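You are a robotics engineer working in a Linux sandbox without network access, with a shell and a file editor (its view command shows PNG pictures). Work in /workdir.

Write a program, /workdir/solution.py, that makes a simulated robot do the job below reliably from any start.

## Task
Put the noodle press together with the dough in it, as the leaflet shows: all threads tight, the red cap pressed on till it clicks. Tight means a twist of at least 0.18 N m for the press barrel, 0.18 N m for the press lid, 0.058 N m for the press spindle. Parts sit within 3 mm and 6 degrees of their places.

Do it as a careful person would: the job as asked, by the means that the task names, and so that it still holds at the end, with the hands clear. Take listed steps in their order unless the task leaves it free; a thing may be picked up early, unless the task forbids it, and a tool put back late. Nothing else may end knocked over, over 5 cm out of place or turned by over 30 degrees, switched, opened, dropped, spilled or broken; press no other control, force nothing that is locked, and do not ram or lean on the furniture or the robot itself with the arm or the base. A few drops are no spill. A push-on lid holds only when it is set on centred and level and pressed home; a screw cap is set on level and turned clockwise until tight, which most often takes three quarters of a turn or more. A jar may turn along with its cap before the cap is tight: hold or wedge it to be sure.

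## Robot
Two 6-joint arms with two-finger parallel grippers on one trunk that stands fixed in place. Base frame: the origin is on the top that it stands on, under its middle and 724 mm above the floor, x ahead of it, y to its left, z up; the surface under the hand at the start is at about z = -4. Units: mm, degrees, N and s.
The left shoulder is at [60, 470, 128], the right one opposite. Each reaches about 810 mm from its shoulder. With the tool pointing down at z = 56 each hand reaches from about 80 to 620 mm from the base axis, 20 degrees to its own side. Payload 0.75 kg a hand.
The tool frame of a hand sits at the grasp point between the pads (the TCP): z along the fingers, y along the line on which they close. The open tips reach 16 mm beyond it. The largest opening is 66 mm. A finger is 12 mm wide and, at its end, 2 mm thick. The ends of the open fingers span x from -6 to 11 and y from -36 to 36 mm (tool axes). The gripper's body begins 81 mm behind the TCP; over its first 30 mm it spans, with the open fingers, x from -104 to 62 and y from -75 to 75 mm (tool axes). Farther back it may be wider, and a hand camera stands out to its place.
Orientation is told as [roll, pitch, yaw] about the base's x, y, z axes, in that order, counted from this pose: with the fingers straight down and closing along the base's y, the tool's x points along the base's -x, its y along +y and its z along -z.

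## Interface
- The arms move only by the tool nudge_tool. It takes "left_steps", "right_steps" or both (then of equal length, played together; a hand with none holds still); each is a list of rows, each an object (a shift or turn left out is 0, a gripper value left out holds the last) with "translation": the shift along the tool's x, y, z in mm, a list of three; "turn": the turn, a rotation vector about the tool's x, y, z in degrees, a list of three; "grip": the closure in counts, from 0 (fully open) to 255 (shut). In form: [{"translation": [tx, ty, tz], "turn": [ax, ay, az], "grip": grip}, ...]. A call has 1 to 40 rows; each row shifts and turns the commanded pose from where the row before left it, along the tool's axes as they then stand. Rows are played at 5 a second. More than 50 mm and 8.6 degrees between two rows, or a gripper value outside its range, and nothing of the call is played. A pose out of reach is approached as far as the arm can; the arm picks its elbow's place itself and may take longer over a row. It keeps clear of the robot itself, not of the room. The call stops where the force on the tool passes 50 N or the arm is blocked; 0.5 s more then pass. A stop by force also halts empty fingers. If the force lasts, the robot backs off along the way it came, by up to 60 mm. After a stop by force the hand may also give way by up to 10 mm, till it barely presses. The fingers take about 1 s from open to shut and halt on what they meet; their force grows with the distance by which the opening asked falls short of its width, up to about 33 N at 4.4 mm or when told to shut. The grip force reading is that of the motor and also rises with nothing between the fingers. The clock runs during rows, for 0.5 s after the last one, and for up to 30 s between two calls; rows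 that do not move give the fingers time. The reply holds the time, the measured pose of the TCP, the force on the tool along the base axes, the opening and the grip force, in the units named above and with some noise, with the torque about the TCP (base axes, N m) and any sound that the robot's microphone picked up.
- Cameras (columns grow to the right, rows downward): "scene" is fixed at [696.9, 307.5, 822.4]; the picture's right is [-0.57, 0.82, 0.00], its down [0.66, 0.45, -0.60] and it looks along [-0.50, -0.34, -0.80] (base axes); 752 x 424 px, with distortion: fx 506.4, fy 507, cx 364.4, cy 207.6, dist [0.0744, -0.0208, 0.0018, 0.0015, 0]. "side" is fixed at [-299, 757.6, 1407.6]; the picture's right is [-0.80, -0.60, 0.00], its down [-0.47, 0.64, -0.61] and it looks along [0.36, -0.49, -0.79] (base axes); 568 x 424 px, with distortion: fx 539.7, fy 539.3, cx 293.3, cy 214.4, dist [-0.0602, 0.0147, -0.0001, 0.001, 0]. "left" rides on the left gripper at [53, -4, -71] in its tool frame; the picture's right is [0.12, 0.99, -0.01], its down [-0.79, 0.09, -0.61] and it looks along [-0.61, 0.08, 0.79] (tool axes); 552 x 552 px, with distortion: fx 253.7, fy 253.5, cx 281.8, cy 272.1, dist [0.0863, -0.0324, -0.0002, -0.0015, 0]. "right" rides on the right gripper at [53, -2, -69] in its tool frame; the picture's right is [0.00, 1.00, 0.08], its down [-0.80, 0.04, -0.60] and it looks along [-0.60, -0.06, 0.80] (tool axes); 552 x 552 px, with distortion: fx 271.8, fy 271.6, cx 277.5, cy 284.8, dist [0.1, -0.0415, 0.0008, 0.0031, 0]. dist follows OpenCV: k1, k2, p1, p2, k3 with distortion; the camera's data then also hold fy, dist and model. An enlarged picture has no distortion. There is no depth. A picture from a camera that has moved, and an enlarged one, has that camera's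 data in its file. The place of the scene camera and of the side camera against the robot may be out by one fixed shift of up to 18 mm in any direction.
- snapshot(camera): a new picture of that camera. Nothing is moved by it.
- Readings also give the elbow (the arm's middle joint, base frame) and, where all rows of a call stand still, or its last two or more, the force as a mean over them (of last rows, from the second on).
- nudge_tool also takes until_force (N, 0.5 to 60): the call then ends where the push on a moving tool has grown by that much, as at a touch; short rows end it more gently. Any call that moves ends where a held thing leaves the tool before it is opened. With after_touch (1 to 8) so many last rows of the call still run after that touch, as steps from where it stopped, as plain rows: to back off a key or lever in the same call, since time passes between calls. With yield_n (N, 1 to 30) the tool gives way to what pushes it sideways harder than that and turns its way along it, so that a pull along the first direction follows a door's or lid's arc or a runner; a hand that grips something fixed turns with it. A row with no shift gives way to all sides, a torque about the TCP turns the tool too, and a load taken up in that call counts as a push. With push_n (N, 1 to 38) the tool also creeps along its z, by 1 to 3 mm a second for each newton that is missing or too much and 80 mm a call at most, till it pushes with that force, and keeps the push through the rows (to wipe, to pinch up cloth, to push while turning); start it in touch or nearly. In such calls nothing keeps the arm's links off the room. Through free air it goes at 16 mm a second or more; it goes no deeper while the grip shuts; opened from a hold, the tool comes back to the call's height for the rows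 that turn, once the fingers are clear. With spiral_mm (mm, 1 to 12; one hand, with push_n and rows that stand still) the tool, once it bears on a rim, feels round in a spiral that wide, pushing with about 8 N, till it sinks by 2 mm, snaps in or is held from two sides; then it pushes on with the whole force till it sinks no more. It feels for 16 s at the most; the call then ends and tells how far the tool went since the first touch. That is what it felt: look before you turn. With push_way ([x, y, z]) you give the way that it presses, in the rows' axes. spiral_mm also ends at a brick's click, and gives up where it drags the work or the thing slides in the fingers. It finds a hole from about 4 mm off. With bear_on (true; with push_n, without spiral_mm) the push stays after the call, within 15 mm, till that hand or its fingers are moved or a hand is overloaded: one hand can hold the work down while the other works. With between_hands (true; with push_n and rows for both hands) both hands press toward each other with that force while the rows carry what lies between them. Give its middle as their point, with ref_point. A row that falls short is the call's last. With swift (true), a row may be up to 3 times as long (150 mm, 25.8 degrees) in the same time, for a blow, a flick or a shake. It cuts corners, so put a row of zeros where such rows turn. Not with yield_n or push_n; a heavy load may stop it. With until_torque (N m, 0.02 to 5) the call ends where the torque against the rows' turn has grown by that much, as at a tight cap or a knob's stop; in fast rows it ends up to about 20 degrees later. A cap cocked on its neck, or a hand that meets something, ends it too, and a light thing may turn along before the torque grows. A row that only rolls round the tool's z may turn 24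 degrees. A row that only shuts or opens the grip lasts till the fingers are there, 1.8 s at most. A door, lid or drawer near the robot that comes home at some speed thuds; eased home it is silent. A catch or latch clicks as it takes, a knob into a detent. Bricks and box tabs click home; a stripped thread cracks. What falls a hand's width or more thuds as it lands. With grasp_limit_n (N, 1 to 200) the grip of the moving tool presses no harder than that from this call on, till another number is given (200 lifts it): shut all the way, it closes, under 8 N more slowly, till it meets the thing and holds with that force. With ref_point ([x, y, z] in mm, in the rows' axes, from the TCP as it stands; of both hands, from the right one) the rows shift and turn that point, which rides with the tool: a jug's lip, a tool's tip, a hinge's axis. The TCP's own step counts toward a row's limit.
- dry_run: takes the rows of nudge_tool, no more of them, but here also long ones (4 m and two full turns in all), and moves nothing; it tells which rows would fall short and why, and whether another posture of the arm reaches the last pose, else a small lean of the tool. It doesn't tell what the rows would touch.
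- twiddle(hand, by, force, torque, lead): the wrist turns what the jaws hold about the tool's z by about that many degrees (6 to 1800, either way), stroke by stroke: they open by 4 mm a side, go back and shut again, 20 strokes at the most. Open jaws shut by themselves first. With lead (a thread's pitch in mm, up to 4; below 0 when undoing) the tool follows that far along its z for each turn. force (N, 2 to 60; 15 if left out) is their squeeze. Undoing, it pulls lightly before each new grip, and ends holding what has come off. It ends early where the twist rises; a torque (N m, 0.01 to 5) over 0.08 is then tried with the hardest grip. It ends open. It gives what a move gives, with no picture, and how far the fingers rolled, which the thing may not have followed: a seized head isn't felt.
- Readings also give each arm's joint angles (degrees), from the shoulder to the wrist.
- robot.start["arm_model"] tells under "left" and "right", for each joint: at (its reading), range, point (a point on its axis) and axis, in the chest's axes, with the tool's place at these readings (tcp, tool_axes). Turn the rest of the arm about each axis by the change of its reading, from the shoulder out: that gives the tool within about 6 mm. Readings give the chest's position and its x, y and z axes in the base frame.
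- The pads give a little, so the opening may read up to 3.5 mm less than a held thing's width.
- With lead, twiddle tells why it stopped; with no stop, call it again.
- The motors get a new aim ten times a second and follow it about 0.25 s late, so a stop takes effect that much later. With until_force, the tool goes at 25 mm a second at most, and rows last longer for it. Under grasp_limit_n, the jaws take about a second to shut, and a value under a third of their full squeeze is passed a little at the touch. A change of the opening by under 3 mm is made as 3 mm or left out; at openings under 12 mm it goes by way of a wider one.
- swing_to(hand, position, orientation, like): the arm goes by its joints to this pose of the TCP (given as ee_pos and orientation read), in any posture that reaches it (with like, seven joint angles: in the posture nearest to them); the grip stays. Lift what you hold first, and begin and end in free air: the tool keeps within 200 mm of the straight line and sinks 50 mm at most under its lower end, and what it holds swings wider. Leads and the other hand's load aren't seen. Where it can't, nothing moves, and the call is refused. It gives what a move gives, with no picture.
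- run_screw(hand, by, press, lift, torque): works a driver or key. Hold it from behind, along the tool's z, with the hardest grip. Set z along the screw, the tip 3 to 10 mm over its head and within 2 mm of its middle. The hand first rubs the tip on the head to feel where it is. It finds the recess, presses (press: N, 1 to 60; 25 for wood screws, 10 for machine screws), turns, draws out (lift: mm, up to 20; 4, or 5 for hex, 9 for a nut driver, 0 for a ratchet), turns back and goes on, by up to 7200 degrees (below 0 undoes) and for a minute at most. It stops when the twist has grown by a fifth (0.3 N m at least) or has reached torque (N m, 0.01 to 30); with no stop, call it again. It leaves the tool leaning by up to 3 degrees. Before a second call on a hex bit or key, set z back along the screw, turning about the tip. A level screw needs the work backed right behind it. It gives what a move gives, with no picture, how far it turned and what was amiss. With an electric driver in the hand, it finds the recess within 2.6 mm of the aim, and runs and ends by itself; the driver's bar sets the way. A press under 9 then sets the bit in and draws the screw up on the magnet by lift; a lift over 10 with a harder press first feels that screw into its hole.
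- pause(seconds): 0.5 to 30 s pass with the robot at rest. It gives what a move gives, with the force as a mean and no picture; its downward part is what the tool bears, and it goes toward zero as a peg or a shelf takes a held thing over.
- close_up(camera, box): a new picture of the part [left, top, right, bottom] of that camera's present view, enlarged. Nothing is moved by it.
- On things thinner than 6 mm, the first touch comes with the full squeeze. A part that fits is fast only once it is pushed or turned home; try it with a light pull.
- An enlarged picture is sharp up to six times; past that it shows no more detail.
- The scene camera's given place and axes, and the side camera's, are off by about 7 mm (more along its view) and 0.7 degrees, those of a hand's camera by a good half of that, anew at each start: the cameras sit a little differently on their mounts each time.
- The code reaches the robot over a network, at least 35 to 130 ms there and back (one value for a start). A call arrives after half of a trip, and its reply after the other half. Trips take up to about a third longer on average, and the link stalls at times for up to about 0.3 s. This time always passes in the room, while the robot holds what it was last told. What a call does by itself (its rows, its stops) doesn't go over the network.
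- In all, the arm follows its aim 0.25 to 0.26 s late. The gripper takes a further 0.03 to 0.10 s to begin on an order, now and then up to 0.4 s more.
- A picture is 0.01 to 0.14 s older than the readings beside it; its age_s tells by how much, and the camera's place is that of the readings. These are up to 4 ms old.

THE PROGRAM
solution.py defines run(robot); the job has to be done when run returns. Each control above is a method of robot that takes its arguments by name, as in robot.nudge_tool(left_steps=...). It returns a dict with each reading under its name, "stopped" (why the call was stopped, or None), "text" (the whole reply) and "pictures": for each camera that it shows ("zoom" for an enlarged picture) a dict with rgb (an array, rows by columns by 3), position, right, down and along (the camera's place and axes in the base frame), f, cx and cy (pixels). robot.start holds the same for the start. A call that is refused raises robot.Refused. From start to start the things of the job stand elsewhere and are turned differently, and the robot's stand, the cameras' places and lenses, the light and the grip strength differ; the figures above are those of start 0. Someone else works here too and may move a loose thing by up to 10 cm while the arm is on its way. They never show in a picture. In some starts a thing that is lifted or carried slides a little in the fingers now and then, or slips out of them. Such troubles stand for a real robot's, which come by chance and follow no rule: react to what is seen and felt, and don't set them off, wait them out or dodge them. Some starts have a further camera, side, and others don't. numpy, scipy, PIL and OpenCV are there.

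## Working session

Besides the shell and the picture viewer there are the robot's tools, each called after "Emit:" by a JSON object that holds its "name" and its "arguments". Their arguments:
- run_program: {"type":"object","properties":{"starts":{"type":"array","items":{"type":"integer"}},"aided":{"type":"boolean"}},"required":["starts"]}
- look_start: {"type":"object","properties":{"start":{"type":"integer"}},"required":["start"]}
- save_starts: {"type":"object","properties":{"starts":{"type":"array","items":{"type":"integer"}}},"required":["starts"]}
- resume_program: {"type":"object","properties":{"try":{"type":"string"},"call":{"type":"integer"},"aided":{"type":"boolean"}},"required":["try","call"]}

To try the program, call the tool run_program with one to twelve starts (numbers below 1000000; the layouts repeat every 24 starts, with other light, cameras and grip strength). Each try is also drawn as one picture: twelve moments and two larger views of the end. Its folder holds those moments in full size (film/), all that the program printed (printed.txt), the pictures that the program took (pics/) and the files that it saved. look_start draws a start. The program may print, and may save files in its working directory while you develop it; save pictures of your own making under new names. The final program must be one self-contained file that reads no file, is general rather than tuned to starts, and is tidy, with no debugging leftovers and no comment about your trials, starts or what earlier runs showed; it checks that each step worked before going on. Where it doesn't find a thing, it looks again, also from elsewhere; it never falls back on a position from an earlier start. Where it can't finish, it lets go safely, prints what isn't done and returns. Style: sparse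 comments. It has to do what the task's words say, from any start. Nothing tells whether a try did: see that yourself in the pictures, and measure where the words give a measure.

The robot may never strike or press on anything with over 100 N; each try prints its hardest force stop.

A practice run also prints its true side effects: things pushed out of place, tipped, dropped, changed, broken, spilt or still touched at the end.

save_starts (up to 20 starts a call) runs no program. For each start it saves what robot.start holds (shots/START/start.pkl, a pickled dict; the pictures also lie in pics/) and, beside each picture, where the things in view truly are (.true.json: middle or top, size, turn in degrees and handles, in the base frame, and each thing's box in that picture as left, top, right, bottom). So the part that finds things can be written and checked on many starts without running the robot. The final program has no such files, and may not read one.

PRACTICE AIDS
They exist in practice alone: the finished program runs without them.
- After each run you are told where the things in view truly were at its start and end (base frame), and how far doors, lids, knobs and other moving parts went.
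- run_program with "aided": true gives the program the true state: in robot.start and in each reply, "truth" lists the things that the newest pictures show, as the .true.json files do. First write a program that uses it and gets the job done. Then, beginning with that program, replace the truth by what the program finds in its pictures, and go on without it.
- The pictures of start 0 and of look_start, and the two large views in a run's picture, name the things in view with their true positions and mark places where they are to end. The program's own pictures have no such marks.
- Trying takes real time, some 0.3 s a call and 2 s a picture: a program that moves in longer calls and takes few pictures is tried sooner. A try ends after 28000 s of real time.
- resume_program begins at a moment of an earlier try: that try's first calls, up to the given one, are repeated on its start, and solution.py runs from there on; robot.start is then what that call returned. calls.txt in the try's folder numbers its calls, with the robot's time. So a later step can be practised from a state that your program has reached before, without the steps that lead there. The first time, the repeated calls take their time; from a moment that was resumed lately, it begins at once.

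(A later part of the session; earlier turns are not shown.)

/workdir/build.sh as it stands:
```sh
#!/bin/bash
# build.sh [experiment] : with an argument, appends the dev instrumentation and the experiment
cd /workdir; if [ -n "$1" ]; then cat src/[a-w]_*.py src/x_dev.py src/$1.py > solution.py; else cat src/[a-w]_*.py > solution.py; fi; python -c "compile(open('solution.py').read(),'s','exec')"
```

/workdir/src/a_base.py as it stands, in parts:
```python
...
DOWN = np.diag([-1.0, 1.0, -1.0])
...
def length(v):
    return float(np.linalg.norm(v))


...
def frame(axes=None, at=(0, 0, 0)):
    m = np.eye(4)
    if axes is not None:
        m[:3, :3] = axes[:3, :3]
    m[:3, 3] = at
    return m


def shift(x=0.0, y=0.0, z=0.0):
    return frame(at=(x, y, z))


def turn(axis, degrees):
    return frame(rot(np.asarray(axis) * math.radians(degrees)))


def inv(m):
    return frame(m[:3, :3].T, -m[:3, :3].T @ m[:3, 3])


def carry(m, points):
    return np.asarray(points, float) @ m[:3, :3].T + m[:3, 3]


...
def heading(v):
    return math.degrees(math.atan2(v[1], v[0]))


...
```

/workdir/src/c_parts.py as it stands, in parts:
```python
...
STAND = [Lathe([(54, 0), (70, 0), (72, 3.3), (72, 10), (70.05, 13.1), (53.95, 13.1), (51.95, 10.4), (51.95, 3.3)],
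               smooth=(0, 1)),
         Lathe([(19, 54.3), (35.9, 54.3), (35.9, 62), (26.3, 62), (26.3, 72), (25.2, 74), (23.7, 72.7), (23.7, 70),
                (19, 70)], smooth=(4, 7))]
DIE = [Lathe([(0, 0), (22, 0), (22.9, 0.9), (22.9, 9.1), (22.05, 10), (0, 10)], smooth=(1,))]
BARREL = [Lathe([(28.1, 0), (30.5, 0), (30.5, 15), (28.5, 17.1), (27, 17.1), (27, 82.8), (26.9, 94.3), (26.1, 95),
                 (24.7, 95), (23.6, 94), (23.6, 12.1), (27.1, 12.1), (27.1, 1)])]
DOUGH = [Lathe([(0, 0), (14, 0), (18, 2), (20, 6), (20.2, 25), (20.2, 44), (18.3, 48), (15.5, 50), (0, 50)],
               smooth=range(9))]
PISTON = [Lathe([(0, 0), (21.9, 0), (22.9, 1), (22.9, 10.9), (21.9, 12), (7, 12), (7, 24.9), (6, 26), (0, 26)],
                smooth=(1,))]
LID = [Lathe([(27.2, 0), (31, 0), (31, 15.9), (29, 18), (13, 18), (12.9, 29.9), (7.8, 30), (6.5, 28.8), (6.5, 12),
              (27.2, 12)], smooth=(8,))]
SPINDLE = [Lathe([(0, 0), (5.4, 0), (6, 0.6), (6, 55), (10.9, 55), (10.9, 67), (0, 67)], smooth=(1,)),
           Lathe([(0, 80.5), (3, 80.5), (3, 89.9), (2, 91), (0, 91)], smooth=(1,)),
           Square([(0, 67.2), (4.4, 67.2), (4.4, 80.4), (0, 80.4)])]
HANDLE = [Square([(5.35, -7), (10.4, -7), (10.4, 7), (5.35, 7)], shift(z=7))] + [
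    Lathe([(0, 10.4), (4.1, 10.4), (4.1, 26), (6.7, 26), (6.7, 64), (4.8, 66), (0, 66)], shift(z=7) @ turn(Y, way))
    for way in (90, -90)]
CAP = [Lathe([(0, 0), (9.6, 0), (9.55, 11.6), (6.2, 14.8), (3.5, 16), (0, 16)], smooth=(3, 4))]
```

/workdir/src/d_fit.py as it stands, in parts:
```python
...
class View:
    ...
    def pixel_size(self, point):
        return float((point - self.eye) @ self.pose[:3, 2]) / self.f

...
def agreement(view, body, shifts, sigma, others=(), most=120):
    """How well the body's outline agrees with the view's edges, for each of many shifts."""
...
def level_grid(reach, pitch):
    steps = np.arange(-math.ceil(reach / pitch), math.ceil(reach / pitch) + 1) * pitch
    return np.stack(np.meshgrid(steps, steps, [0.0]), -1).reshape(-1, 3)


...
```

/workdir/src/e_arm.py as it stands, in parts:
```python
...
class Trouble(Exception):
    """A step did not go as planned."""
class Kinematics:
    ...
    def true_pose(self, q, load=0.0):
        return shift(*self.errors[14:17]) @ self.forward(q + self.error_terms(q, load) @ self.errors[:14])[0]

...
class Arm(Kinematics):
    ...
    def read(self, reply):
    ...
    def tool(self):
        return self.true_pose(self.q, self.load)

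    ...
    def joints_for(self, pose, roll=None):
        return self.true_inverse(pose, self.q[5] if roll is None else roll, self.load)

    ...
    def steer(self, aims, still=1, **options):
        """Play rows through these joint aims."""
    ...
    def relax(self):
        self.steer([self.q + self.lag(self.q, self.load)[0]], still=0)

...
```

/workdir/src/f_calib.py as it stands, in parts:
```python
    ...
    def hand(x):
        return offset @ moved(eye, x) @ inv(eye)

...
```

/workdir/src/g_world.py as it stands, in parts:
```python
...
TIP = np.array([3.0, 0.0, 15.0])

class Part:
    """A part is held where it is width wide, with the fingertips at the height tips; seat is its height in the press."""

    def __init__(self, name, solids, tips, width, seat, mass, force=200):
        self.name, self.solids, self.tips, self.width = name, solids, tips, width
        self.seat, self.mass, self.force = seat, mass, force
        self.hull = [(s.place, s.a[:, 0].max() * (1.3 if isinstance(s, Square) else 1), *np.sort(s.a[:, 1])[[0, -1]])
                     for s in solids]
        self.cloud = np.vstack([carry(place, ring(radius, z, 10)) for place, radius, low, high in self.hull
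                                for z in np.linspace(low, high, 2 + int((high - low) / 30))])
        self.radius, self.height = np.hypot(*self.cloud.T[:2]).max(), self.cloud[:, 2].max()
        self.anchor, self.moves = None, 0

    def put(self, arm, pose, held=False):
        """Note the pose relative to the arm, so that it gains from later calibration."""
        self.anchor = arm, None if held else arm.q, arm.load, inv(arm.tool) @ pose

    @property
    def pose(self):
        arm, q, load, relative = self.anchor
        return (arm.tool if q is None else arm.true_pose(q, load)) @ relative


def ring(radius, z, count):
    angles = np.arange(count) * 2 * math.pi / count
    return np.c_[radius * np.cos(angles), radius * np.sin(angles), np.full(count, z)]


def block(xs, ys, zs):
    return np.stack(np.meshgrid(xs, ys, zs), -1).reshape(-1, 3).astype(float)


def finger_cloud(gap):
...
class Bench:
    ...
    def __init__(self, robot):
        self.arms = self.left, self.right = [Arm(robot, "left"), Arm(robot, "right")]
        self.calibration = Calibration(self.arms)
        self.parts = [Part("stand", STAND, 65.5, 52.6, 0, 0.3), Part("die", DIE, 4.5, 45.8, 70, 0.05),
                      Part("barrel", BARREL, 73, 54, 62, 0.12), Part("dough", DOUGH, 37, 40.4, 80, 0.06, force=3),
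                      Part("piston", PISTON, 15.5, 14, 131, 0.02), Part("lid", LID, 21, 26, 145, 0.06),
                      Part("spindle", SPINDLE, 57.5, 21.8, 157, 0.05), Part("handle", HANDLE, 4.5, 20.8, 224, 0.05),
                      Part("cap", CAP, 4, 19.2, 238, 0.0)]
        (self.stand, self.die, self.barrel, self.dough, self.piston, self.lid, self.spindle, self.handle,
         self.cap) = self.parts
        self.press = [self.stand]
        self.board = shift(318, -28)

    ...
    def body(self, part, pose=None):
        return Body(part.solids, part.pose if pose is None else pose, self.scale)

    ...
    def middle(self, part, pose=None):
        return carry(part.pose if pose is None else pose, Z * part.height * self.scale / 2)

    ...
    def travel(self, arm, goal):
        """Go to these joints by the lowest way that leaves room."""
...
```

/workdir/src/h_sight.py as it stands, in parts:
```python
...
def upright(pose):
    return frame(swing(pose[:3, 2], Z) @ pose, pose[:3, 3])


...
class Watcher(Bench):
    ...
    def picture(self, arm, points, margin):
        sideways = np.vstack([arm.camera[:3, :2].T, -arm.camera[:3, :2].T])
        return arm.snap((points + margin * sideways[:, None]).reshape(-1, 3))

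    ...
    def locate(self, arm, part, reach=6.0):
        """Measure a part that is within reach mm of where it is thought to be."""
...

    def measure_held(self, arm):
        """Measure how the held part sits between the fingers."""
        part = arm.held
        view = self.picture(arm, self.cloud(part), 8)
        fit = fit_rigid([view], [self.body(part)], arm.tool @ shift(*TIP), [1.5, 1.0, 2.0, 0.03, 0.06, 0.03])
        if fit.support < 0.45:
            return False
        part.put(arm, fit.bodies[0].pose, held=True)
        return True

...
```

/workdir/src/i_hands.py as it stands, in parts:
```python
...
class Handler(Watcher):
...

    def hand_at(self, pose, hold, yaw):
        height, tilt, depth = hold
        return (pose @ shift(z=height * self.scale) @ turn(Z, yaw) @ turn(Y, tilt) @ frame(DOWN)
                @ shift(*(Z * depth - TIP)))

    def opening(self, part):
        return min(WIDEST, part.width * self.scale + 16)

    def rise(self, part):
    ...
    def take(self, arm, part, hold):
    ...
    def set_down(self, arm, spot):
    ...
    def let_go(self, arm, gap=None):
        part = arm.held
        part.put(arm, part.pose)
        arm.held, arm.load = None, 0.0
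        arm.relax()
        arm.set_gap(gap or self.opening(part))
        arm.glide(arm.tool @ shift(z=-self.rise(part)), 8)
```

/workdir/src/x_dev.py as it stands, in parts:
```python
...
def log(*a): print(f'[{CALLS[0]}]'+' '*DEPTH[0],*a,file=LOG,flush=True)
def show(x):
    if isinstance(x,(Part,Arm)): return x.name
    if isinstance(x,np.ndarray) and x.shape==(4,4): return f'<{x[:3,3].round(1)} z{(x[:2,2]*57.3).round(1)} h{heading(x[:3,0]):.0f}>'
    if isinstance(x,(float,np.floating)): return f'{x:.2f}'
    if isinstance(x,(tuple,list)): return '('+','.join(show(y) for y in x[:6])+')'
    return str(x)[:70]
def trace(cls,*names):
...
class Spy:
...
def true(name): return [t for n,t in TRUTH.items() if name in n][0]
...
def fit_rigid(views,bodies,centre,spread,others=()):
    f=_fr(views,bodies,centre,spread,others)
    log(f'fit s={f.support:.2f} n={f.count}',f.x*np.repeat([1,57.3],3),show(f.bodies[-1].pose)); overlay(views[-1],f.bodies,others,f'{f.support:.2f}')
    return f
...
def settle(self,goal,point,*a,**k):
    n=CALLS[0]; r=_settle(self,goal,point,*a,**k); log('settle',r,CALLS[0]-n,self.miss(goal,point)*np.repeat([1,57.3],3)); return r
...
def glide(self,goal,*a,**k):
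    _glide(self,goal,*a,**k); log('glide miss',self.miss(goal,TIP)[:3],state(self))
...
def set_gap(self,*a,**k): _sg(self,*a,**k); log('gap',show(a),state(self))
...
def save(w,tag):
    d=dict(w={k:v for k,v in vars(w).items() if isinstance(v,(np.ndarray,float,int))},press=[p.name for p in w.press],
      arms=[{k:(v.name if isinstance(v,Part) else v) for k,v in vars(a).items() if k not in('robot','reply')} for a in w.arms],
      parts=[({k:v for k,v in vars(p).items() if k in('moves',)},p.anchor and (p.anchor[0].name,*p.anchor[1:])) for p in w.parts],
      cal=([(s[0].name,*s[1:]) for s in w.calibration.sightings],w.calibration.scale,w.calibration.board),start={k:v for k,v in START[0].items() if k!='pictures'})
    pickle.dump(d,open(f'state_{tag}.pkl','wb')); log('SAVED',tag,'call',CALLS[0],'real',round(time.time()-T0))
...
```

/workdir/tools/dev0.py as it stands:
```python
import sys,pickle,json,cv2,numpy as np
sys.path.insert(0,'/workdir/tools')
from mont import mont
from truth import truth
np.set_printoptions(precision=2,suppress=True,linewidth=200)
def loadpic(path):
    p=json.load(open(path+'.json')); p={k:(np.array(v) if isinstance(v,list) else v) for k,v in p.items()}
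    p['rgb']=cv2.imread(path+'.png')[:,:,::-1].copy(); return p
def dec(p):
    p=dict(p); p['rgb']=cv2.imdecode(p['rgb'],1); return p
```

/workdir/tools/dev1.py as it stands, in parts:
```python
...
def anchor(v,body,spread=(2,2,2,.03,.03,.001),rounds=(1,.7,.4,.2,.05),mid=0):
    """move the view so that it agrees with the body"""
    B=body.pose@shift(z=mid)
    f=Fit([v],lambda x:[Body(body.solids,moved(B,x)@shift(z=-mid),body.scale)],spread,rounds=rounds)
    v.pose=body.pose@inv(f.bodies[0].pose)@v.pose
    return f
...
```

```bash
cd /workdir && cat src/x_dev.py src/x4.py src/x5.py src/x7.py; cat src/x3.py
```

```text
# ---- dev instrumentation
import pickle,time,os,functools,traceback
np.set_printoptions(precision=2,suppress=True,linewidth=200)
LOG=open('log.txt','w'); DEPTH=[0]; CALLS=[0]; NP=[0]; W=[None]; TRUTH={}; T0=time.time()
def log(*a): print(f'[{CALLS[0]}]'+' '*DEPTH[0],*a,file=LOG,flush=True)
def show(x):
    if isinstance(x,(Part,Arm)): return x.name
    if isinstance(x,np.ndarray) and x.shape==(4,4): return f'<{x[:3,3].round(1)} z{(x[:2,2]*57.3).round(1)} h{heading(x[:3,0]):.0f}>'
    if isinstance(x,(float,np.floating)): return f'{x:.2f}'
    if isinstance(x,(tuple,list)): return '('+','.join(show(y) for y in x[:6])+')'
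    return str(x)[:70]
def trace(cls,*names):
    for n in names:
        if not hasattr(cls,n): continue
        def mk(f,n):
            def g(self,*a,**k):
                log(n,*map(show,a)); DEPTH[0]+=1
                try: r=f(self,*a,**k)
                except Trouble as e: log('!!',e); raise
                finally: DEPTH[0]-=1
                if r is not None: log(' ->',n,show(r))
                return r
            return g
        setattr(cls,n,mk(getattr(cls,n),n))
class Spy:
    def __init__(self,r): self.r=r; self.start=r.start; self.Refused=r.Refused; self.see(r.start)
    def see(self,x):
        for t in x.get('truth') or []:
            o=TRUTH.get(t['name']); TRUTH[t['name']]=t
            if o and t['name']!='napkin' and (length(np.subtract(o['centre'],t['centre']))>1.5 or abs(wrapped(o['yaw']-t['yaw']))>2 or abs(o['tilt']-t['tilt'])>1): log('TRUE',t['name'].split()[-1],t['centre'],t['yaw'],t['tilt'],{k:v for k,v in t.items() if k not in('name','centre','size','yaw','tilt','foot_top_z','box')} or '')
    def __getattr__(self,n):
        def f(**k):
            x=getattr(self.r,n)(**k); CALLS[0]+=1; self.see(x)
            extra=[l for l in x['text'].split('\n') if l and not l.startswith(('left_','right_','t:','chest','hardest','stops so','left joints','right joints'))] if n not in('close_up','snapshot') else []
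            if extra: log('##',n,' | '.join(extra))
            return x
        return f
def true(name): return [t for n,t in TRUTH.items() if name in n][0]
def overlay(view,bodies,others,tag):
    im=np.ascontiguousarray(((view.rgb[:,:,::-1]/255.)**.8*255).astype(np.uint8))
    for b in bodies:
        for u in outline(view,b,[o for o in [*bodies,*others] if o is not b],9)[1]: cv2.circle(im,tuple(np.rint(u*16).astype(int).tolist()),15,(0,255,0),-1,cv2.LINE_AA,4)
    im=im[::-1,::-1].copy(); cv2.putText(im,f'{CALLS[0]} {tag}',(4,540),0,.7,(0,255,255),2); NP[0]+=1
    cv2.imwrite(f'o{CALLS[0]:04d}.jpg',im,[1,85])
_fr=fit_rigid
def fit_rigid(views,bodies,centre,spread,others=()):
    f=_fr(views,bodies,centre,spread,others)
    log(f'fit s={f.support:.2f} n={f.count}',f.x*np.repeat([1,57.3],3),show(f.bodies[-1].pose)); overlay(views[-1],f.bodies,others,f'{f.support:.2f}')
    return f
_settle=Arm.settle
def settle(self,goal,point,*a,**k):
    n=CALLS[0]; r=_settle(self,goal,point,*a,**k); log('settle',r,CALLS[0]-n,self.miss(goal,point)*np.repeat([1,57.3],3)); return r
Arm.settle=settle
def state(a): r=a.reply; return f"{show(a.tool)} F{r.get(a.name+'_mean force',r[a.name+'_contact_force'])} M{r[a.name+'_moment']} gap {a.gap} {r[a.name+'_gripper_force']}N"
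_glide=Arm.glide
def glide(self,goal,*a,**k):
    _glide(self,goal,*a,**k); log('glide miss',self.miss(goal,TIP)[:3],state(self))
Arm.glide=glide
_sg=Arm.set_gap
def set_gap(self,*a,**k): _sg(self,*a,**k); log('gap',show(a),state(self))
Arm.set_gap=set_gap
_mh=Watcher.measure_held
def mh(self,arm,*a):
    r=_mh(self,arm,*a); log('held',r,arm.held and show(inv(arm.tool)@arm.held.pose)); return r
Watcher.measure_held=mh
def save(w,tag):
    d=dict(w={k:v for k,v in vars(w).items() if isinstance(v,(np.ndarray,float,int))},press=[p.name for p in w.press],
      arms=[{k:(v.name if isinstance(v,Part) else v) for k,v in vars(a).items() if k not in('robot','reply')} for a in w.arms],
      parts=[({k:v for k,v in vars(p).items() if k in('moves',)},p.anchor and (p.anchor[0].name,*p.anchor[1:])) for p in w.parts],
      cal=([(s[0].name,*s[1:]) for s in w.calibration.sightings],w.calibration.scale,w.calibration.board),start={k:v for k,v in START[0].items() if k!='pictures'})
    pickle.dump(d,open(f'state_{tag}.pkl','wb')); log('SAVED',tag,'call',CALLS[0],'real',round(time.time()-T0))
START=[None]
def load(cls,robot,path):
    d=pickle.load(open(path,'rb')); robot.start=START[0]=dict(d['start'],pictures={a['name']:a['lens'] for a in d['arms']}); w=cls(robot)
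    vars(w).update(d['w']); w.press=[getattr(w,n) for n in d['press']]
    for a,v in zip(w.arms,d['arms']): vars(a).update(v); a.held=a.held and getattr(w,a.held)
    for p,(v,an) in zip(w.parts,d['parts']): vars(p).update(v); p.anchor=an and (getattr(w,an[0]),*an[1:])
    c=w.calibration; c.sightings=[(getattr(w,s[0]),*s[1:]) for s in d['cal'][0]]; c.scale,c.board=d['cal'][1:]
    return w
def from_truth(w):
    for a in w.arms:
        a.follow(np.linspace(a.q,np.radians([-35*a.side,0,90,0,90,0]),10)[1:],40); calibrate_mount(a); w.park(a)
    b=true('board'); w.board=shift(*b['centre'][:2])@turn(Z,b['yaw']+90)
    for p in w.parts:
        t=true(p.name); m=shift(*t['centre'])@turn(Z,t['yaw'])@(turn(X,t['tilt']) if p is w.handle else turn(Y,t['tilt']))@shift(z=-p.height*w.scale/2)
        p.put(w.arms[int(m[1,3]<0)],m)
    for a in w.arms:
        marks=sorted((w.stand,w.die,w.piston,w.lid),key=lambda p:length(p.pose[:2,3]-a.shoulder[:2])-200*(p is w.stand))[:2]
        for p,n in zip(marks,(4,2)):
            V=w.vantages(a,p); p.moves+=1
            for k in np.linspace(0,len(V)-1,n+2)[1:-1].round().astype(int) if V else []:
                w.travel(a,V[k][0]); w.locate(a,p,45 if w.calibration.doubt(a)>.02 or p.anchor[0] is not a or n==2 else 20)
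        w.park(a)
    for p in w.parts:
        if p.moves==0:
            t=true(p.name); p.put(p.anchor[0],shift(*(t['centre']-w.middle(p)))@p.pose)
    log('scale',w.scale,b['size'][0]/820,'level',w.level,true('stand')['foot_top_z'])
trace(Handler,'take','set_down','let_go','locate','grasps')

import pickle
def run(robot):
    log=[];rng=np.random.default_rng(1)
    a=Arm(robot,'right')
    def rec(tag,want): log.append((tag,want.copy(),a.aim.copy(),a.q.copy(),a.reply['t'],a.reply.get('right_mean force',a.reply['right_contact_force'])))
    q=np.radians([35,0,90,0,90,0]); m=a.forward(q)[0]
    a.read(robot.swing_to(hand='right',position=m[:3,3].tolist(),orientation=Rotation.from_matrix(m[:3,:3]@DOWN).as_euler('xyz',degrees=True).tolist())); a.aim=q; rec('swing',q)
    for r,z,w in((430,150,45),(330,140,30),(450,250,55)):
        m=shift(*(a.shoulder[:2]+r*turn(Z,w)[:2,0]),z)@turn(Z,w+20)@frame(DOWN); want=a.joints_for(m,0); sag,F=a.lag(want,0)
        for rep in range(2):
            for speed in(30,10,3):
                a.glide(shift(z=40)@m,20); a.glide(m,speed); rec(f'down{speed}',want)
            a.glide(shift(z=-20)@m,20); a.glide(m,5); rec('up5',want)
        for rep in range(3):
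            for nm,amps in(('d1',[2,-1.7,1.4,-1.2,1,-.8,.6,-.4,0]),('d2',np.repeat([1.6,-1.35,1.15,-1,.85,-.7,.55,-.4,0],2))):
                a.glide(shift(*rng.normal(0,8,3))@m,20); s=rng.choice([-1,1],6)
                a.steer([want+sag+k*F*s for k in [0,*amps]]); rec(nm,want)
        for k in [*np.arange(0,2.01,.125),*np.arange(2,-2.01,-.125),*np.arange(-2,.01,.125)]:
            a.steer([want+sag+k*F],still=0); rec('ramp',want)
        for k in rng.uniform(-2,2,30):
            a.steer([want+sag+k*F],still=0); rec('step',want)
        a.read(robot.pause(seconds=3)); rec('pause',want)
    pickle.dump(log,open('log.pkl','wb'))
def run(robot):
    w=load(Handler,Spy(robot),'/workdir/runs/010_start9/state_die.pkl'); CALLS[0]=73; r=w.left.robot
    r.snapshot(camera='scene'); log(true('barrel'))
    spot=(315,15,w.level)
    w.take(w.left,w.barrel,(60,-60,10)); w.set_down(w.left,spot); w.locate(w.left,w.barrel); w.park(w.left); save(w,'barrel')
    a=w.right
    def insert(p,push):
        w.take(a,p,(p.tips,0,0)); save(w,'held'+p.name)
        def goal(z,yaw):
            m=upright(w.stand.pose)@shift(z=p.seat*w.scale+z)@inv(inv(a.tool)@p.pose); c=shift(*w.stand.pose[:3,3])
            return c@turn(Z,yaw-heading(m[:3,0]))@inv(c)@m
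        y=-125+(120 if p is w.barrel else 0); depth=12 if p is w.barrel else 4
        w.travel(a,a.joints_for(goal(depth+40,y)@shift(x=-30),0)); w.locate(a,w.stand); w.measure_held(a)
        a.glide(goal(depth+14,y)); a.settle(goal(depth+4,y),(inv(a.tool)@p.pose)[:3,3],.7,2); w.locate(a,w.stand,2); log('rel',show(inv(w.stand.pose)@p.pose))
        a.glide(goal(-push,y),3,free=False); log('rel',show(inv(w.stand.pose)@p.pose),p.seat*w.scale); w.locate(a,w.stand,2); w.measure_held(a); log('rel',show(inv(w.stand.pose)@p.pose))
    insert(w.die,3); w.let_go(a); w.press.append(w.die); w.locate(a,w.stand,2); w.locate(a,w.die,2); log('rel',show(inv(w.stand.pose)@w.die.pose)); save(w,'diein')
    insert(w.barrel,-4); save(w,'barrelon')
def run(robot):
    w=load(Handler,Spy(robot),'/workdir/runs/013_start9/state_barrelon.pkl'); CALLS[0]=140; a=w.right; r=a.robot; p=w.barrel
    Spy.see=lambda s,x:[TRUTH.update({t['name']:t}) for t in x.get('truth') or []]
    def rep(k): log(k,'q5 %.1f lag %.2f z %.1f'%(np.degrees(a.q[5]),np.degrees(a.aim[5]-a.q[5]),a.tool[2,3]),a.reply['right_contact_force'],a.reply['right_moment'][2],'B',true('barrel')['centre'],true('barrel')['yaw'],'S',true('stand')['yaw'],a.reply['t'],round(time.time()-T0))
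    a.read(r.pause(seconds=.5)); rep(0); assert a.gap>45
    z=a.tool[2,3]; c=w.stand.pose[:2,3]; a.load=0
    def pose(roll,z): return shift(*c,z)@turn(Z,heading(c-a.shoulder[:2])-roll)@frame(DOWN)
    for stroke in range(7):
        z=a.tool[2,3]; a.relax(); a.set_gap(62)
        a.steer(list(np.linspace(a.aim,np.r_[a.aim[:5],np.radians(-155)],15)[1:]),still=0)
        a.glide(pose(-155,z+6),6); a.glide(pose(-155,z),4); a.set_gap(0); a.glide(pose(-155,z-6),3,free=False); rep('regrip')
        try: a.steer(list(np.linspace(a.aim,np.r_[a.aim[:5],np.radians(150)],21)[1:]),still=0,until_torque=.1); rep('stroke')
        except Trouble: rep('stop'); break
    a.read(r.pause(seconds=.5)); rep(0)
    z=a.tool[2,3]; a.set_gap(62); a.follow([a.joints_for(pose(-60,z+10),0)]); a.glide(pose(-60,z),4); a.set_gap(0)
    for depth in(0,6,14,22):
        a.glide(pose(np.degrees(a.q[5]),z-depth),3,free=False); rep('push')
        for k in range(8):
            a.steer([a.aim+np.radians([0,0,0,0,0,2])],still=0); rep(k)

import pickle,time
def coarse(v,body,reach=150):
    P,px,n,_=outline(v,body)
    im=v.blurred(2.0); gx=cv2.Sobel(im,-1,1,0)/8; gy=cv2.Sobel(im,-1,0,1)/8
    a=(gx*gx-gy*gy).sum(2); b=(2*gx*gy).sum(2); m=(gx*gx+gy*gy).sum(2)+0.02**2
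    F=cv2.GaussianBlur(np.dstack([a/m,b/m]),(0,0),2)
    g=np.arange(-reach,reach+1,3); S=np.stack(np.meshgrid(g,g),-1).reshape(-1,2)
    sel=slice(None,None,max(1,len(px)//150)); px=px[sel];n=n[sel]
    sc=(lookup(F,px+S[:,None])*np.c_[n[:,0]**2-n[:,1]**2,2*n[:,0]*n[:,1]]).sum((1,2))
    s=S[sc.argmax()]; c=px.mean(0)
    v.pose=frame(swing(v.rays(c+s),v.rays(c))@v.pose,v.eye)
def run(robot):
    np.set_printoptions(precision=2,suppress=True,linewidth=200)
    L=open('log.txt','w'); out=[]
    T={t['name']:t for t in robot.start['truth']}
    arms=[Arm(robot,'left'),Arm(robot,'right')]; cal=Calibration(arms)
    def go(a,q):
        a.follow(list(np.linspace(a.q,q,12)[1:]),40)
    def home(a): return np.radians([-10*a.side,-15,100,0,95,0])
    for a in arms:
        m=a.forward(a.q)[0]; a.aim=a.q
        go(a,np.radians([-35*a.side,0,90,0,90,0])); calibrate_mount(a); go(a,home(a))
    rng=np.random.default_rng(0)
    for a in arms:
        for name,t in sorted(T.items(),key=lambda i:'stand' not in i[0]):
            if name in('beech board','noodle press leaflet','napkin'): continue
            c=np.array(t['centre'])
            if length(c[:2]-a.shoulder[:2])>(740 if 'stand' in name else 540): continue
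            n=0
            for k in range(400):
                if n==8: break
                el=(75,60,50,40,30,65,35,55)[n]; yaw=rng.uniform(-180,180); d=rng.uniform(125,150)+max(t['size'])*.45
                m=turn(Z,yaw)@turn(Y,el-90+17)@frame(DOWN); m[:3,3]=c-carry(turn(Z,yaw)@turn(Y,el),d*X)-m[:3,:3]@a.mount[:3,3]
                q=a.joints_for(m,0)
                if not within_limits(q,3) or m[2,3]<(115 if c[1]<-150 else 90) or m[0,3]>440 or (length(m[:2,3]-T['noodle press stand']['centre'][:2])<140 and m[2,3]<115): continue
                up=lambda m:frame(m,[*(a.shoulder[:2]+unit(m[:2,3]-a.shoulder[:2])*min(430,length(m[:2,3]-a.shoulder[:2]))),max(190,m[2,3])])
                q1=a.joints_for(up(a.tool));q2=a.joints_for(up(m),q[5])
                if not within_limits(q2): continue
                a.follow([*np.linspace(a.q,q1,4),*np.linspace(q1,q2,12),*np.linspace(q2,q,4)],35,still=2)
                ms=[a.miss(m,(0,0,12))[:3]]
                if n in(0,):
                    for i in range(2): a.correct(m); ms.append(a.miss(m,(0,0,12))[:3])
                    print('settle',' '.join('%.1f/%.1f'%(length(x[:2]),x[2]) for x in ms),file=L)
                n+=1
                rad=max(t['size'])*.6+(20 if sum(s[0] is a for s in cal.sightings)<3 else 8)
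                v=a.snap(c+rad*np.vstack([a.camera[:3,:2].T,-a.camera[:3,:2].T]))
                if 'stand' in name:
                    p0=v.pose; b=Body(STAND,shift(c[0],c[1],cal.board),cal.scale); coarse(v,b,90); B=p0@inv(v.pose)@b.pose@shift(z=30); B[:3,:3]=np.eye(3); v.pose=p0
                    f=Fit([v],lambda x:[Body(STAND,moved(B,np.r_[x,0])@shift(z=-30*cal.scale),cal.scale)],(3,3,5,.05,.05),rounds=(1,.7,.5,.3,.15,.05))
                    if f.support>.55: cal.add(a,name,f.bodies[0].pose@shift(z=30*cal.scale),30,f.covariance); cal.solve(2)
                    print(name,round(f.support,2),f.bodies[0].pose[:3,3]-[c[0],c[1],t['foot_top_z'][0]],f.x[3:]*57,round(cal.scale,4),round(cal.board,2),file=L,flush=True)
                out.append(dict(name=name,h=a.name,q=a.q,png=cv2.imencode('.png',v.rgb)[1],f=v.f,c=v.centre))
        a.glide(shift(z=80)@a.tool); go(a,home(a))
    for a in arms: print(a.errors/ERROR_SPREAD,file=L)
    print(cal.misses,file=L); L.close()
    pickle.dump((out,{a.name:(a.errors,a.mount) for a in arms},cal.scale,cal.board),open('views.pkl','wb'))
```

View /workdir/start0/pics/000_scene.png

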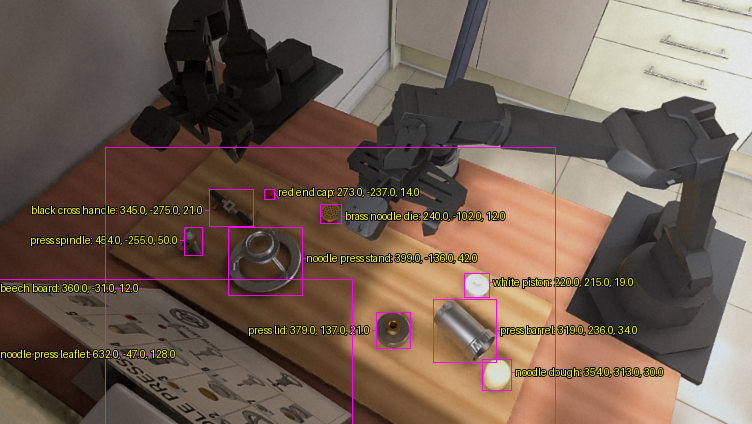

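```bash
cd /workdir && ls runs/014_start9 runs/014_start9/film | head -50; ls shots/9 shots/9/pics; cat tools/truth.py; cat tools/dev1.py | head -40; ls v | head -50; cat shots/9/pics/*scene*.true.json | head -c 3000
```

```text
runs/014_start9:
calls.txt
film
film.png
log.txt
pics
printed.txt
solution.py

runs/014_start9/film:
00_134s.png
01_149s.png
02_158s.png
03_178s.png
04_198s.png
05_221s.png
06_234s.png
07_262s.png
08_294s.png
09_330s.png
10_348s.png
11_369s.png
shots/9:
pics
start.pkl

shots/9/pics:
000_left.json
000_left.png
000_left.true.json
000_right.json
000_right.png
000_right.true.json
000_scene.json
000_scene.png
000_scene.true.json
000_side.json
000_side.png
000_side.true.json
import json,glob
def truth(s):
    t={}
    for k in (s%24,s%24+24):
        for f in glob.glob(f'/workdir/shots/{k}/pics/*.true.json'):
            for th in json.load(open(f))['things']: t[th['name']]=th
    return t
from dev0 import *
import glob
for f in sorted(glob.glob('/workdir/src/[a-w]_*.py')): exec(compile(open(f).read(),f,'exec'))
def mkview(p):
    R=Rotation.from_matrix(np.array([p['right'],p['down'],p['along']]).T).as_matrix()
    return View(p['rgb'],p['f'],(p['cx'],p['cy']),frame(R,p['position']))
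def draw(v,bodies,k=1.0,others=(),flip=True,gamma=0.8):
    im=cv2.resize(((v.rgb[:,:,::-1]/255.)**gamma*255).astype(np.uint8),None,fx=k,fy=k,interpolation=cv2.INTER_CUBIC)
    for b in bodies:
        for u in outline(v,b,[o for o in list(bodies)+list(others) if o is not b])[1]:
            cv2.circle(im,tuple(np.rint(((u+.5)*k-.5)*16).astype(int)),14,(0,255,0),-1,cv2.LINE_AA,4)
    return im[::-1,::-1].copy() if flip else im
def coarse(v,body,reach=150):
    P,px,n,_=outline(v,body)
    im=v.blurred(2.0); gx=cv2.Sobel(im,-1,1,0)/8; gy=cv2.Sobel(im,-1,0,1)/8
    a=(gx*gx-gy*gy).sum(2); b=(2*gx*gy).sum(2); m=(gx*gx+gy*gy).sum(2)+0.02**2
    F=cv2.GaussianBlur(np.dstack([a/m,b/m]),(0,0),2)
    g=np.arange(-reach,reach+1,3); S=np.stack(np.meshgrid(g,g),-1).reshape(-1,2)
    sel=slice(None,None,max(1,len(px)//150)); px=px[sel];n=n[sel]
    sc=(lookup(F,px+S[:,None])*np.c_[n[:,0]**2-n[:,1]**2,2*n[:,0]*n[:,1]]).sum((1,2))
    s=S[sc.argmax()]; c=px.mean(0)
    v.pose=frame(swing(v.rays(c+s),v.rays(c))@v.pose,v.eye)
def anchor(v,body,spread=(2,2,2,.03,.03,.001),rounds=(1,.7,.4,.2,.05),mid=0):
    """move the view so that it agrees with the body"""
    B=body.pose@shift(z=mid)
    f=Fit([v],lambda x:[Body(body.solids,moved(B,x)@shift(z=-mid),body.scale)],spread,rounds=rounds)
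    v.pose=body.pose@inv(f.bodies[0].pose)@v.pose
    return f
def bundle(views,bodies,solids,free,iters=6,tie=None):
    """free: list of groups of (solid,vertex,coord) moving together"""
    for it in range(iters):
        wid=max(0.9,3*0.7**it)
        A=[];b=[];W=[];n=len(free)+6*len(views)
        for k,(v,body) in enumerate(zip(views,bodies)):
            P,px,nr,spot=outline(v,body,spacing=3)
            if len(P)<5: continue
            J=np.zeros((len(P),n))
            dp=lambda D:((v.project(P+1e-3*D)-px)*nr).sum(1)*1e3
            for j,e in enumerate(np.eye(3)):
                J[:,len(free)+6*k+j]=dp(e); J[:,len(free)+6*k+3+j]=dp(np.cross(e,P-body.pose[:3,3]))/50
a.jpg
a.png
b.jpg
c.jpg
finger.pkl
obs.pkl
p003.pkl
{"time_s": 0.0, "things": [{"name": "noodle press stand", "centre": [397.0, -45.0, 46.0], "size": [138.0, 138.0, 71.0], "yaw": -43.0, "tilt": 0, "foot_top_z": [10.0, 81.0], "box": [354, 192, 398, 228]}, {"name": "brass noodle die", "centre": [202.0, 263.0, 15.0], "size": [44.0, 44.0, 10.0], "yaw": -21.0, "tilt": 0, "foot_top_z": [10.0, 20.0], "box": [327, 300, 343, 315]}, {"name": "noodle dough", "centre": [397.0, 318.0, 34.0], "size": [39.0, 37.0, 48.0], "yaw": 41.0, "tilt": 0, "foot_top_z": [10.0, 58.0], "box": [271, 259, 286, 277]}, {"name": "white piston", "centre": [202.0, 98.0, 23.0], "size": [44.0, 44.0, 25.0], "yaw": 48.0, "tilt": 0, "foot_top_z": [10.0, 35.0], "box": [373, 268, 388, 283]}, {"name": "black cross handle", "centre": [301.0, -297.0, 24.0], "size": [126.0, 20.0, 13.0], "yaw": 89.0, "tilt": 15, "foot_top_z": [15.0, 34.0], "box": [440, 179, 471, 200]}, {"name": "press barrel", "centre": [331.0, 239.0, 38.0], "size": [58.0, 58.0, 91.0], "yaw": 65.0, "tilt": 93, "foot_top_z": [7.0, 69.0], "box": [297, 261, 332, 280]}, {"name": "press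 lid", "centre": [435.0, -215.0, 25.0], "size": [59.0, 59.0, 29.0], "yaw": -151.0, "tilt": 0, "foot_top_z": [10.0, 39.0], "box": [399, 170, 418, 186]}, {"name": "press spindle", "centre": [445.0, -285.0, 54.0], "size": [21.0, 21.0, 87.0], "yaw": 91.0, "tilt": 0, "foot_top_z": [10.0, 97.0], "box": [420, 150, 427, 169]}, {"name": "red end cap", "centre": [220.0, -252.0, 18.0], "size": [19.0, 18.0, 15.0], "yaw": -74.0, "tilt": 0, "foot_top_z": [10.0, 26.0], "box": [459, 209, 466, 216]}, {"name": "beech board", "centre": [342.0, -54.0, 15.0], "size": [784.0, 325.0, 32.0], "yaw": -86.0, "tilt": 0, "foot_top_z": [-1.0, 31.0], "box": [257, 136, 510, 335]}, {"name": "noodle press leaflet", "centre": [621.0, -53.0, 132.0], "size": [420.0, 193.0, 265.0], "yaw": -88.0, "tilt": 0, "foot_top_z": [-1.0, 264.0], "box": [263, 75, 401, 221]}]}
```

```bash
cd /workdir && python - <<'E'
import re
s=open('src/g_world.py').read()
a=s.index('class Part:'); b=s.index('def ring(')
s=s[:a]+'''class Part:
    """A part is held where it is width wide, with the fingertips at the height tips.

    Coming down on the press it first meets it at the height entry, and it ends at the height seat.
    """

    def __init__(self, name, solids, tips, width, entry, seat, mass, force=200, twist=0.0):
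        self.name, self.solids, self.tips, self.width = name, solids, tips, width
        self.entry, self.seat, self.mass, self.force, self.twist = entry, seat, mass, force, twist
        self.hull = [(s.place, s.a[:, 0].max() * (1.3 if isinstance(s, Square) else 1), *np.sort(s.a[:, 1])[[0, -1]])
                     for s in solids]
        self.cloud = np.vstack([carry(place, ring(radius, z, 10)) for place, radius, low, high in self.hull
                                for z in np.linspace(low, high, 2 + int((high - low) / 30))])
        self.radius, self.height = np.hypot(*self.cloud.T[:2]).max(), self.cloud[:, 2].max()
        self.anchor, self.base, self.moves = None, None, 0

    def put(self, arm, pose, held=False):
        """Note the pose relative to the arm, so that it gains from later calibration."""
        self.anchor, self.base = (arm, None if held else arm.q, arm.load, inv(arm.tool) @ pose), None

    def attach(self, base, relative):
        self.base = base, relative

    @property
    def pose(self):
        if self.base:
            return self.base[0].pose @ self.base[1]
        arm, q, load, relative = self.anchor
        return (arm.tool if q is None else arm.true_pose(q, load)) @ relative


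'''+s[b:]
a=s.index('        self.parts = [Part("stand"'); b=s.index('        (self.stand, self.die')
s=s[:a]+'''        self.parts = [Part("stand", STAND, 65.5, 52.6, 0, 0, 0.3),
                      Part("die", DIE, 5.5, 45.8, 74, 70, 0.05),
                      Part("barrel", BARREL, 73, 54, 74, 62, 0.12, twist=0.18),
                      Part("dough", DOUGH, 37, 40.4, 157, 80, 0.06, force=3),
                      Part("piston", PISTON, 15.5, 14, 157, 131, 0.02),
                      Part("lid", LID, 21, 26, 157, 145, 0.06, twist=0.18),
                      Part("spindle", SPINDLE, 55, 21.8, 175, 157, 0.05, twist=0.058),
                      Part("handle", HANDLE, 4.5, 20.8, 248, 224, 0.05),
                      Part("cap", CAP, 4, 19.2, 248, 238, 0.0)]
'''+s[b:]
open('src/g_world.py','w').write(s)

s=open('src/h_sight.py').read()
s=s.replace('''    def measure_held(self, arm):''','''    def locate_press(self, arm, reach=6.0):
        """Measure what has been built so far, most closely at its top."""
        fixed = [part for part in self.press if part is self.stand or part.twist]
        top = shift(z=(fixed[-1].seat + fixed[-1].height) * self.scale)
        cloud = np.vstack([self.cloud(part) for part in fixed])
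        view = self.picture(arm, cloud[cloud[:, 2] > cloud[:, 2].max() - 110], reach + 3)
        others = [self.body(other) for other in self.others(*fixed)]
        pitch = max(1.0, reach / 20)
        shifts, sigma = level_grid(reach, pitch), 0.8 * pitch / abs(view.pixel_size(self.middle(fixed[-1])))
        slid = shift(*shifts[np.argmax(agreement(view, self.body(fixed[-1]), shifts, min(sigma, 8), others))])
        spread = [1.0, 1.0, 1.5, 0.012, 0.012, 0.03]
        fit = fit_rigid([view], [self.body(part, slid @ part.pose) for part in fixed], slid @ self.stand.pose @ top,
                        spread, others)
        if fit.support < 0.45 or fit.count < 40:
            return False
        self.stand.put(arm, upright(fit.bodies[0].pose @ top) @ inv(top))
        return True

    def measure_held(self, arm):''')
open('src/h_sight.py','w').write(s)

s=open('src/i_hands.py').read()
s=s.replace('''    def hand_at(self, pose, hold, yaw):
        height, tilt, depth = hold
        return (pose @ shift(z=height * self.scale) @ turn(Z, yaw) @ turn(Y, tilt) @ frame(DOWN)
                @ shift(*(Z * depth - TIP)))
''','''    def hand_at(self, pose, hold, yaw):
        height, tilt, depth, aside = hold
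        return (pose @ shift(z=height * self.scale) @ turn(Z, yaw) @ turn(Y, tilt) @ frame(DOWN)
                @ shift(-aside, 0, depth - TIP[2]))

    def usual_hold(self, part):
        return part.tips, 0, 0, 0 if part.twist else TIP[0]
''')
open('src/i_hands.py','w').write(s)

s=open('src/x_dev.py').read()
s=s.replace("if k in('moves',)},p.anchor and (p.anchor[0].name,*p.anchor[1:])) for p in w.parts],","if k in('moves',)},p.anchor and (p.anchor[0].name,*p.anchor[1:])) for p in w.parts],bases=[p.base and p.base[1] for p in w.parts],")
s=s.replace("    c=w.calibration;","    for p,b in zip(w.parts,d.get('bases',[])): p.base=None if b is None else (w.stand,b)\n    c=w.calibration;")
s=s.replace("trace(Handler,'take','set_down','let_go','locate','grasps')","trace(Assembler,'take','set_down','let_go','locate','grasps','locate_press','offer','regrip','stroke','screw','tighten','seated')")
open('src/x_dev.py','w').write(s)
E
cat > src/j_press.py <<'E'


# ---------------------------------------------------------------- fitting parts to the press

FIRST_ROLL, LAST_ROLL = -155.0, 155.0


class Assembler(Handler):
    """Fits parts to the press with the right hand."""

    def on_axis(self, height, roll):
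        """The tool's pose with its fingertips round the press's axis, at this height in the press and this roll."""
        at = carry(self.stand.pose, Z * height * self.scale) + TIP[2] * Z
        return shift(*at) @ turn(Z, heading(at - self.right.shoulder) - roll) @ frame(DOWN)

    def carrying(self, height, roll):
        """The tool's pose that puts the held part on the press's axis at this height."""
        arm = self.right
        pose, grip = self.stand.pose @ shift(z=height * self.scale), inv(arm.held.pose) @ arm.tool
        yaw = heading(self.on_axis(0, roll)[:3, 0]) - heading((pose @ grip)[:3, 0])
        return pose @ turn(Z, yaw) @ grip

    def offset(self, part):
        """How far the part is from the press's axis, and its height in the press."""
        x, y, z = carry(inv(self.stand.pose), part.pose[:3, 3])
        return math.hypot(x, y), z / self.scale

    def offer(self, roll, across):
        """Bring the held part to just above where it enters the press."""
        arm = self.right
        part = arm.held
        self.travel(arm, arm.joints_for(self.carrying(part.entry + 25, roll) @ shift(x=-12 - part.width / 3), 0))
        if not self.measure_held(arm):
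            raise Trouble(f"the {part.name} is not in the hand")
        if not self.locate_press(arm, 10) and not self.locate_press(arm, 40):
            raise Trouble("the press is not where it was")
        for attempt in range(4):
            arm.glide(self.carrying(part.entry + 14, roll))
            arm.settle(self.carrying(part.entry + 4, roll), (inv(arm.tool) @ part.pose)[:3, 3], across, 2)
            if self.locate_press(arm, 2) and self.measure_held(arm) and self.offset(part)[0] < across + 0.3 * (attempt + 1):
                return
        raise Trouble(f"the {part.name} could not be lined up")

    def join(self, part):
        self.press.append(part)
        part.attach(self.stand, shift(z=part.seat * self.scale)
                    @ turn(Z, heading((inv(self.stand.pose) @ part.pose)[:3, 0])))

    def roll_to(self, roll, pace, **options):
        """Roll the wrist by pace degrees a row; true if the twist stopped it."""
        arm = self.right
        goal = np.r_[arm.aim[:5], math.radians(roll)]
        return self.twist(np.linspace(arm.aim, goal, 2 + int(abs(roll - math.degrees(arm.aim[5])) / pace))[1:], **options)

    def twist(self, aims, **options):
        try:
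            self.right.steer(aims, still=0, **options)
        except Trouble:
            if "torque" not in self.right.reply["stopped"]:
                raise
            return True
        return False

    def regrip(self, part, height, roll, push, gap=None):
        arm = self.right
        arm.relax()
        arm.set_gap(gap or self.opening(part))
        self.roll_to(roll, 23)
        goal = self.on_axis(height, roll)
        miss = arm.miss(goal, TIP)
        if length(miss[:2]) > 1.5 or abs(miss[2]) > 1.5:
            arm.glide(shift(z=9) @ goal, 6)
            arm.settle(goal, TIP, 1.2, 1.5)
        arm.set_gap(0)
        arm.glide(shift(z=-push) @ goal, 3, free=False)
E
cat > src/x8.py <<'E'
def rep(w,k):
    a=w.right; log(k,'q5 %.1f lag %.2f z %.1f'%(np.degrees(a.q[5]),np.degrees(a.aim[5]-a.q[5]),a.tool[2,3]),a.reply['right_contact_force'],a.reply['right_moment'][2],a.reply['t'],round(time.time()-T0))
def tr(w,*ps):
    w.right.robot.snapshot(camera='scene')
    for p in (w.stand,*ps): t=true(p.name); log('T',p.name,t['centre'],t['yaw'],t['tilt'],t['foot_top_z'],'nominal %.1f'%((t['foot_top_z'][0]-true('stand')['foot_top_z'][0])/.956))
def run(robot):
    w=load(Assembler,Spy(robot),'/workdir/runs/013_start9/state_barrelon.pkl'); CALLS[0]=140; a=w.right; r=a.robot; p=w.barrel
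    a.read(r.pause(seconds=.5)); assert a.gap>45
    w.press.remove(w.die); w.join(w.die); w.stand.put(a,upright(w.stand.pose@shift(z=70))@shift(z=-70))
    def screw(p,rest):
        a.held=None; a.load=0; w.join(p)
        for k in range(8):
            w.regrip(p,max(p.seat,rest-1.8*k)+p.tips,FIRST_ROLL,6 if k==0 else 3); rep(w,'regrip')
            if w.roll_to(LAST_ROLL,15,until_torque=.1): break
            rep(w,'stroke')
        rep(w,'stop'); tr(w,p)
        w.regrip(p,p.seat+p.tips,-60,6); rep(w,'regrip'); w.roll_to(-10,2,until_torque=.3); rep(w,'tight'); tr(w,p)
        a.relax(); a.set_gap(w.opening(p)); a.glide(shift(z=50)@a.tool); w.locate_press(a); tr(w,p)
    screw(p,69.5); save(w,'barreltight')
    spot=(240,10,w.level)
    def ferry(p): w.take(w.left,p,w.usual_hold(p)); w.set_down(w.left,spot); w.locate(w.left,p)
    p=w.dough; ferry(p); w.take(a,p,w.usual_hold(p)); w.offer(0,1.2)
    a.glide(w.carrying(p.entry-p.tips+4,0),5,free=False); log('off',show(w.offset(p))); w.let_go(a); w.join(p); w.locate_press(a); tr(w,p); save(w,'dough')
    p=w.piston; ferry(p); w.take(a,p,w.usual_hold(p)); w.offer(0,.7)
    a.glide(w.carrying(p.seat+3,0),4,free=False); log('off',show(w.offset(p))); tr(w,p); w.let_go(a,a.gap+7); w.join(p); w.locate_press(a); tr(w,p,w.dough); save(w,'piston')
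    p=w.lid; w.take(a,p,w.usual_hold(p)); w.offer(FIRST_ROLL,.7)
    a.glide(w.carrying(p.seat+3,FIRST_ROLL),3,free=False); log('off',show(w.offset(p))); tr(w,p); save(w,'lidon')
    screw(p,w.offset(p)[1]); save(w,'lid')
    p=w.spindle; w.take(a,p,w.usual_hold(p)); w.offer(FIRST_ROLL,.7); save(w,'spindleover')
    a.glide(w.carrying(p.entry-8,FIRST_ROLL),3,free=False); log('off',show(w.offset(p))); tr(w,p); w.measure_held(a); save(w,'spindleon')
E
./build.sh x8
```

```text
(no output)
```

Emit:
{"name": "resume_program", "arguments": {"try": "013_start9", "call": 140, "aided": true}}

```text
start 9: the program crashed; ended at 361 s after 71 calls; force stops 0; side effects: np dough is still touched; picture: runs/015_start9/film.png
truly, at the start (base frame, mm): noodle press stand middle [397.0, -45.0, 46.0], turned -43.0 degrees; brass noodle die middle [202.0, 263.0, 15.0], turned -21.0 degrees; noodle dough middle [397.0, 318.0, 34.0], turned 41.0 degrees; white piston middle [202.0, 98.0, 23.0], turned 48.0 degrees; black cross handle middle [301.0, -297.0, 24.0], turned 89.0 degrees; press barrel middle [331.0, 239.0, 38.0], turned 65.0 degrees; press lid middle [435.0, -215.0, 25.0], turned -151.0 degrees; press spindle middle [445.0, -285.0, 54.0], turned 91.0 degrees; red end cap middle [220.0, -252.0, 18.0], turned -74.0 degrees; beech board middle [342.0, -54.0, 15.0], turned -86.0 degrees; noodle press leaflet middle [621.0, -53.0, 132.0], turned -88.0 degrees
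truly, at the end (base frame, mm): noodle press stand middle [328.0, -111.0, 46.0], turned -48.0 degrees; noodle dough middle [396.0, 318.0, 58.0], turned 41.0 degrees; white piston middle [202.0, 98.0, 23.0], turned 48.0 degrees; black cross handle middle [301.0, -297.0, 24.0], turned 89.0 degrees; press barrel middle [328.0, -111.0, 115.0], turned -36.0 degrees; press lid middle [435.0, -215.0, 25.0], turned -151.0 degrees; press spindle middle [445.0, -285.0, 54.0], turned 91.0 degrees; red end cap middle [220.0, -252.0, 18.0], turned -74.0 degrees; napkin middle [643.0, 412.0, 20.0], its own corners [[605.0, 294.0, 8.0], [638.0, 375.0, -1.0], [674.0, 504.0, -1.0], [593.0, 385.0, 25.0]], 17% lying open; beech board middle [342.0, -54.0, 15.0], turned -86.0 degrees; noodle press leaflet middle [621.0, -53.0, 132.0], turned -88.0 degrees
Traceback (most recent call last):
  File "solution.py", line 1282, in run
    p=w.dough; ferry(p); w.take(a,p,w.usual_hold(p)); w.offer(0,1.2)
               ~~~~~^^^
  File "solution.py", line 1281, in ferry
    def ferry(p): w.take(w.left,p,w.usual_hold(p)); w.set_down(w.left,spot); w.locate(w.left,p)
                  ~~~~~~^^^^^^^^^^^^^^^^^^^^^^^^^^
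  File "solution.py", line 1179, in g
    try: r=f(self,*a,**k)
           ~^^^^^^^^^^^^^
  File "solution.py", line 1060, in take
    raise Trouble(f"the {part.name} is not in the hand")
<run_path>.Trouble: the dough is not in the hand
```

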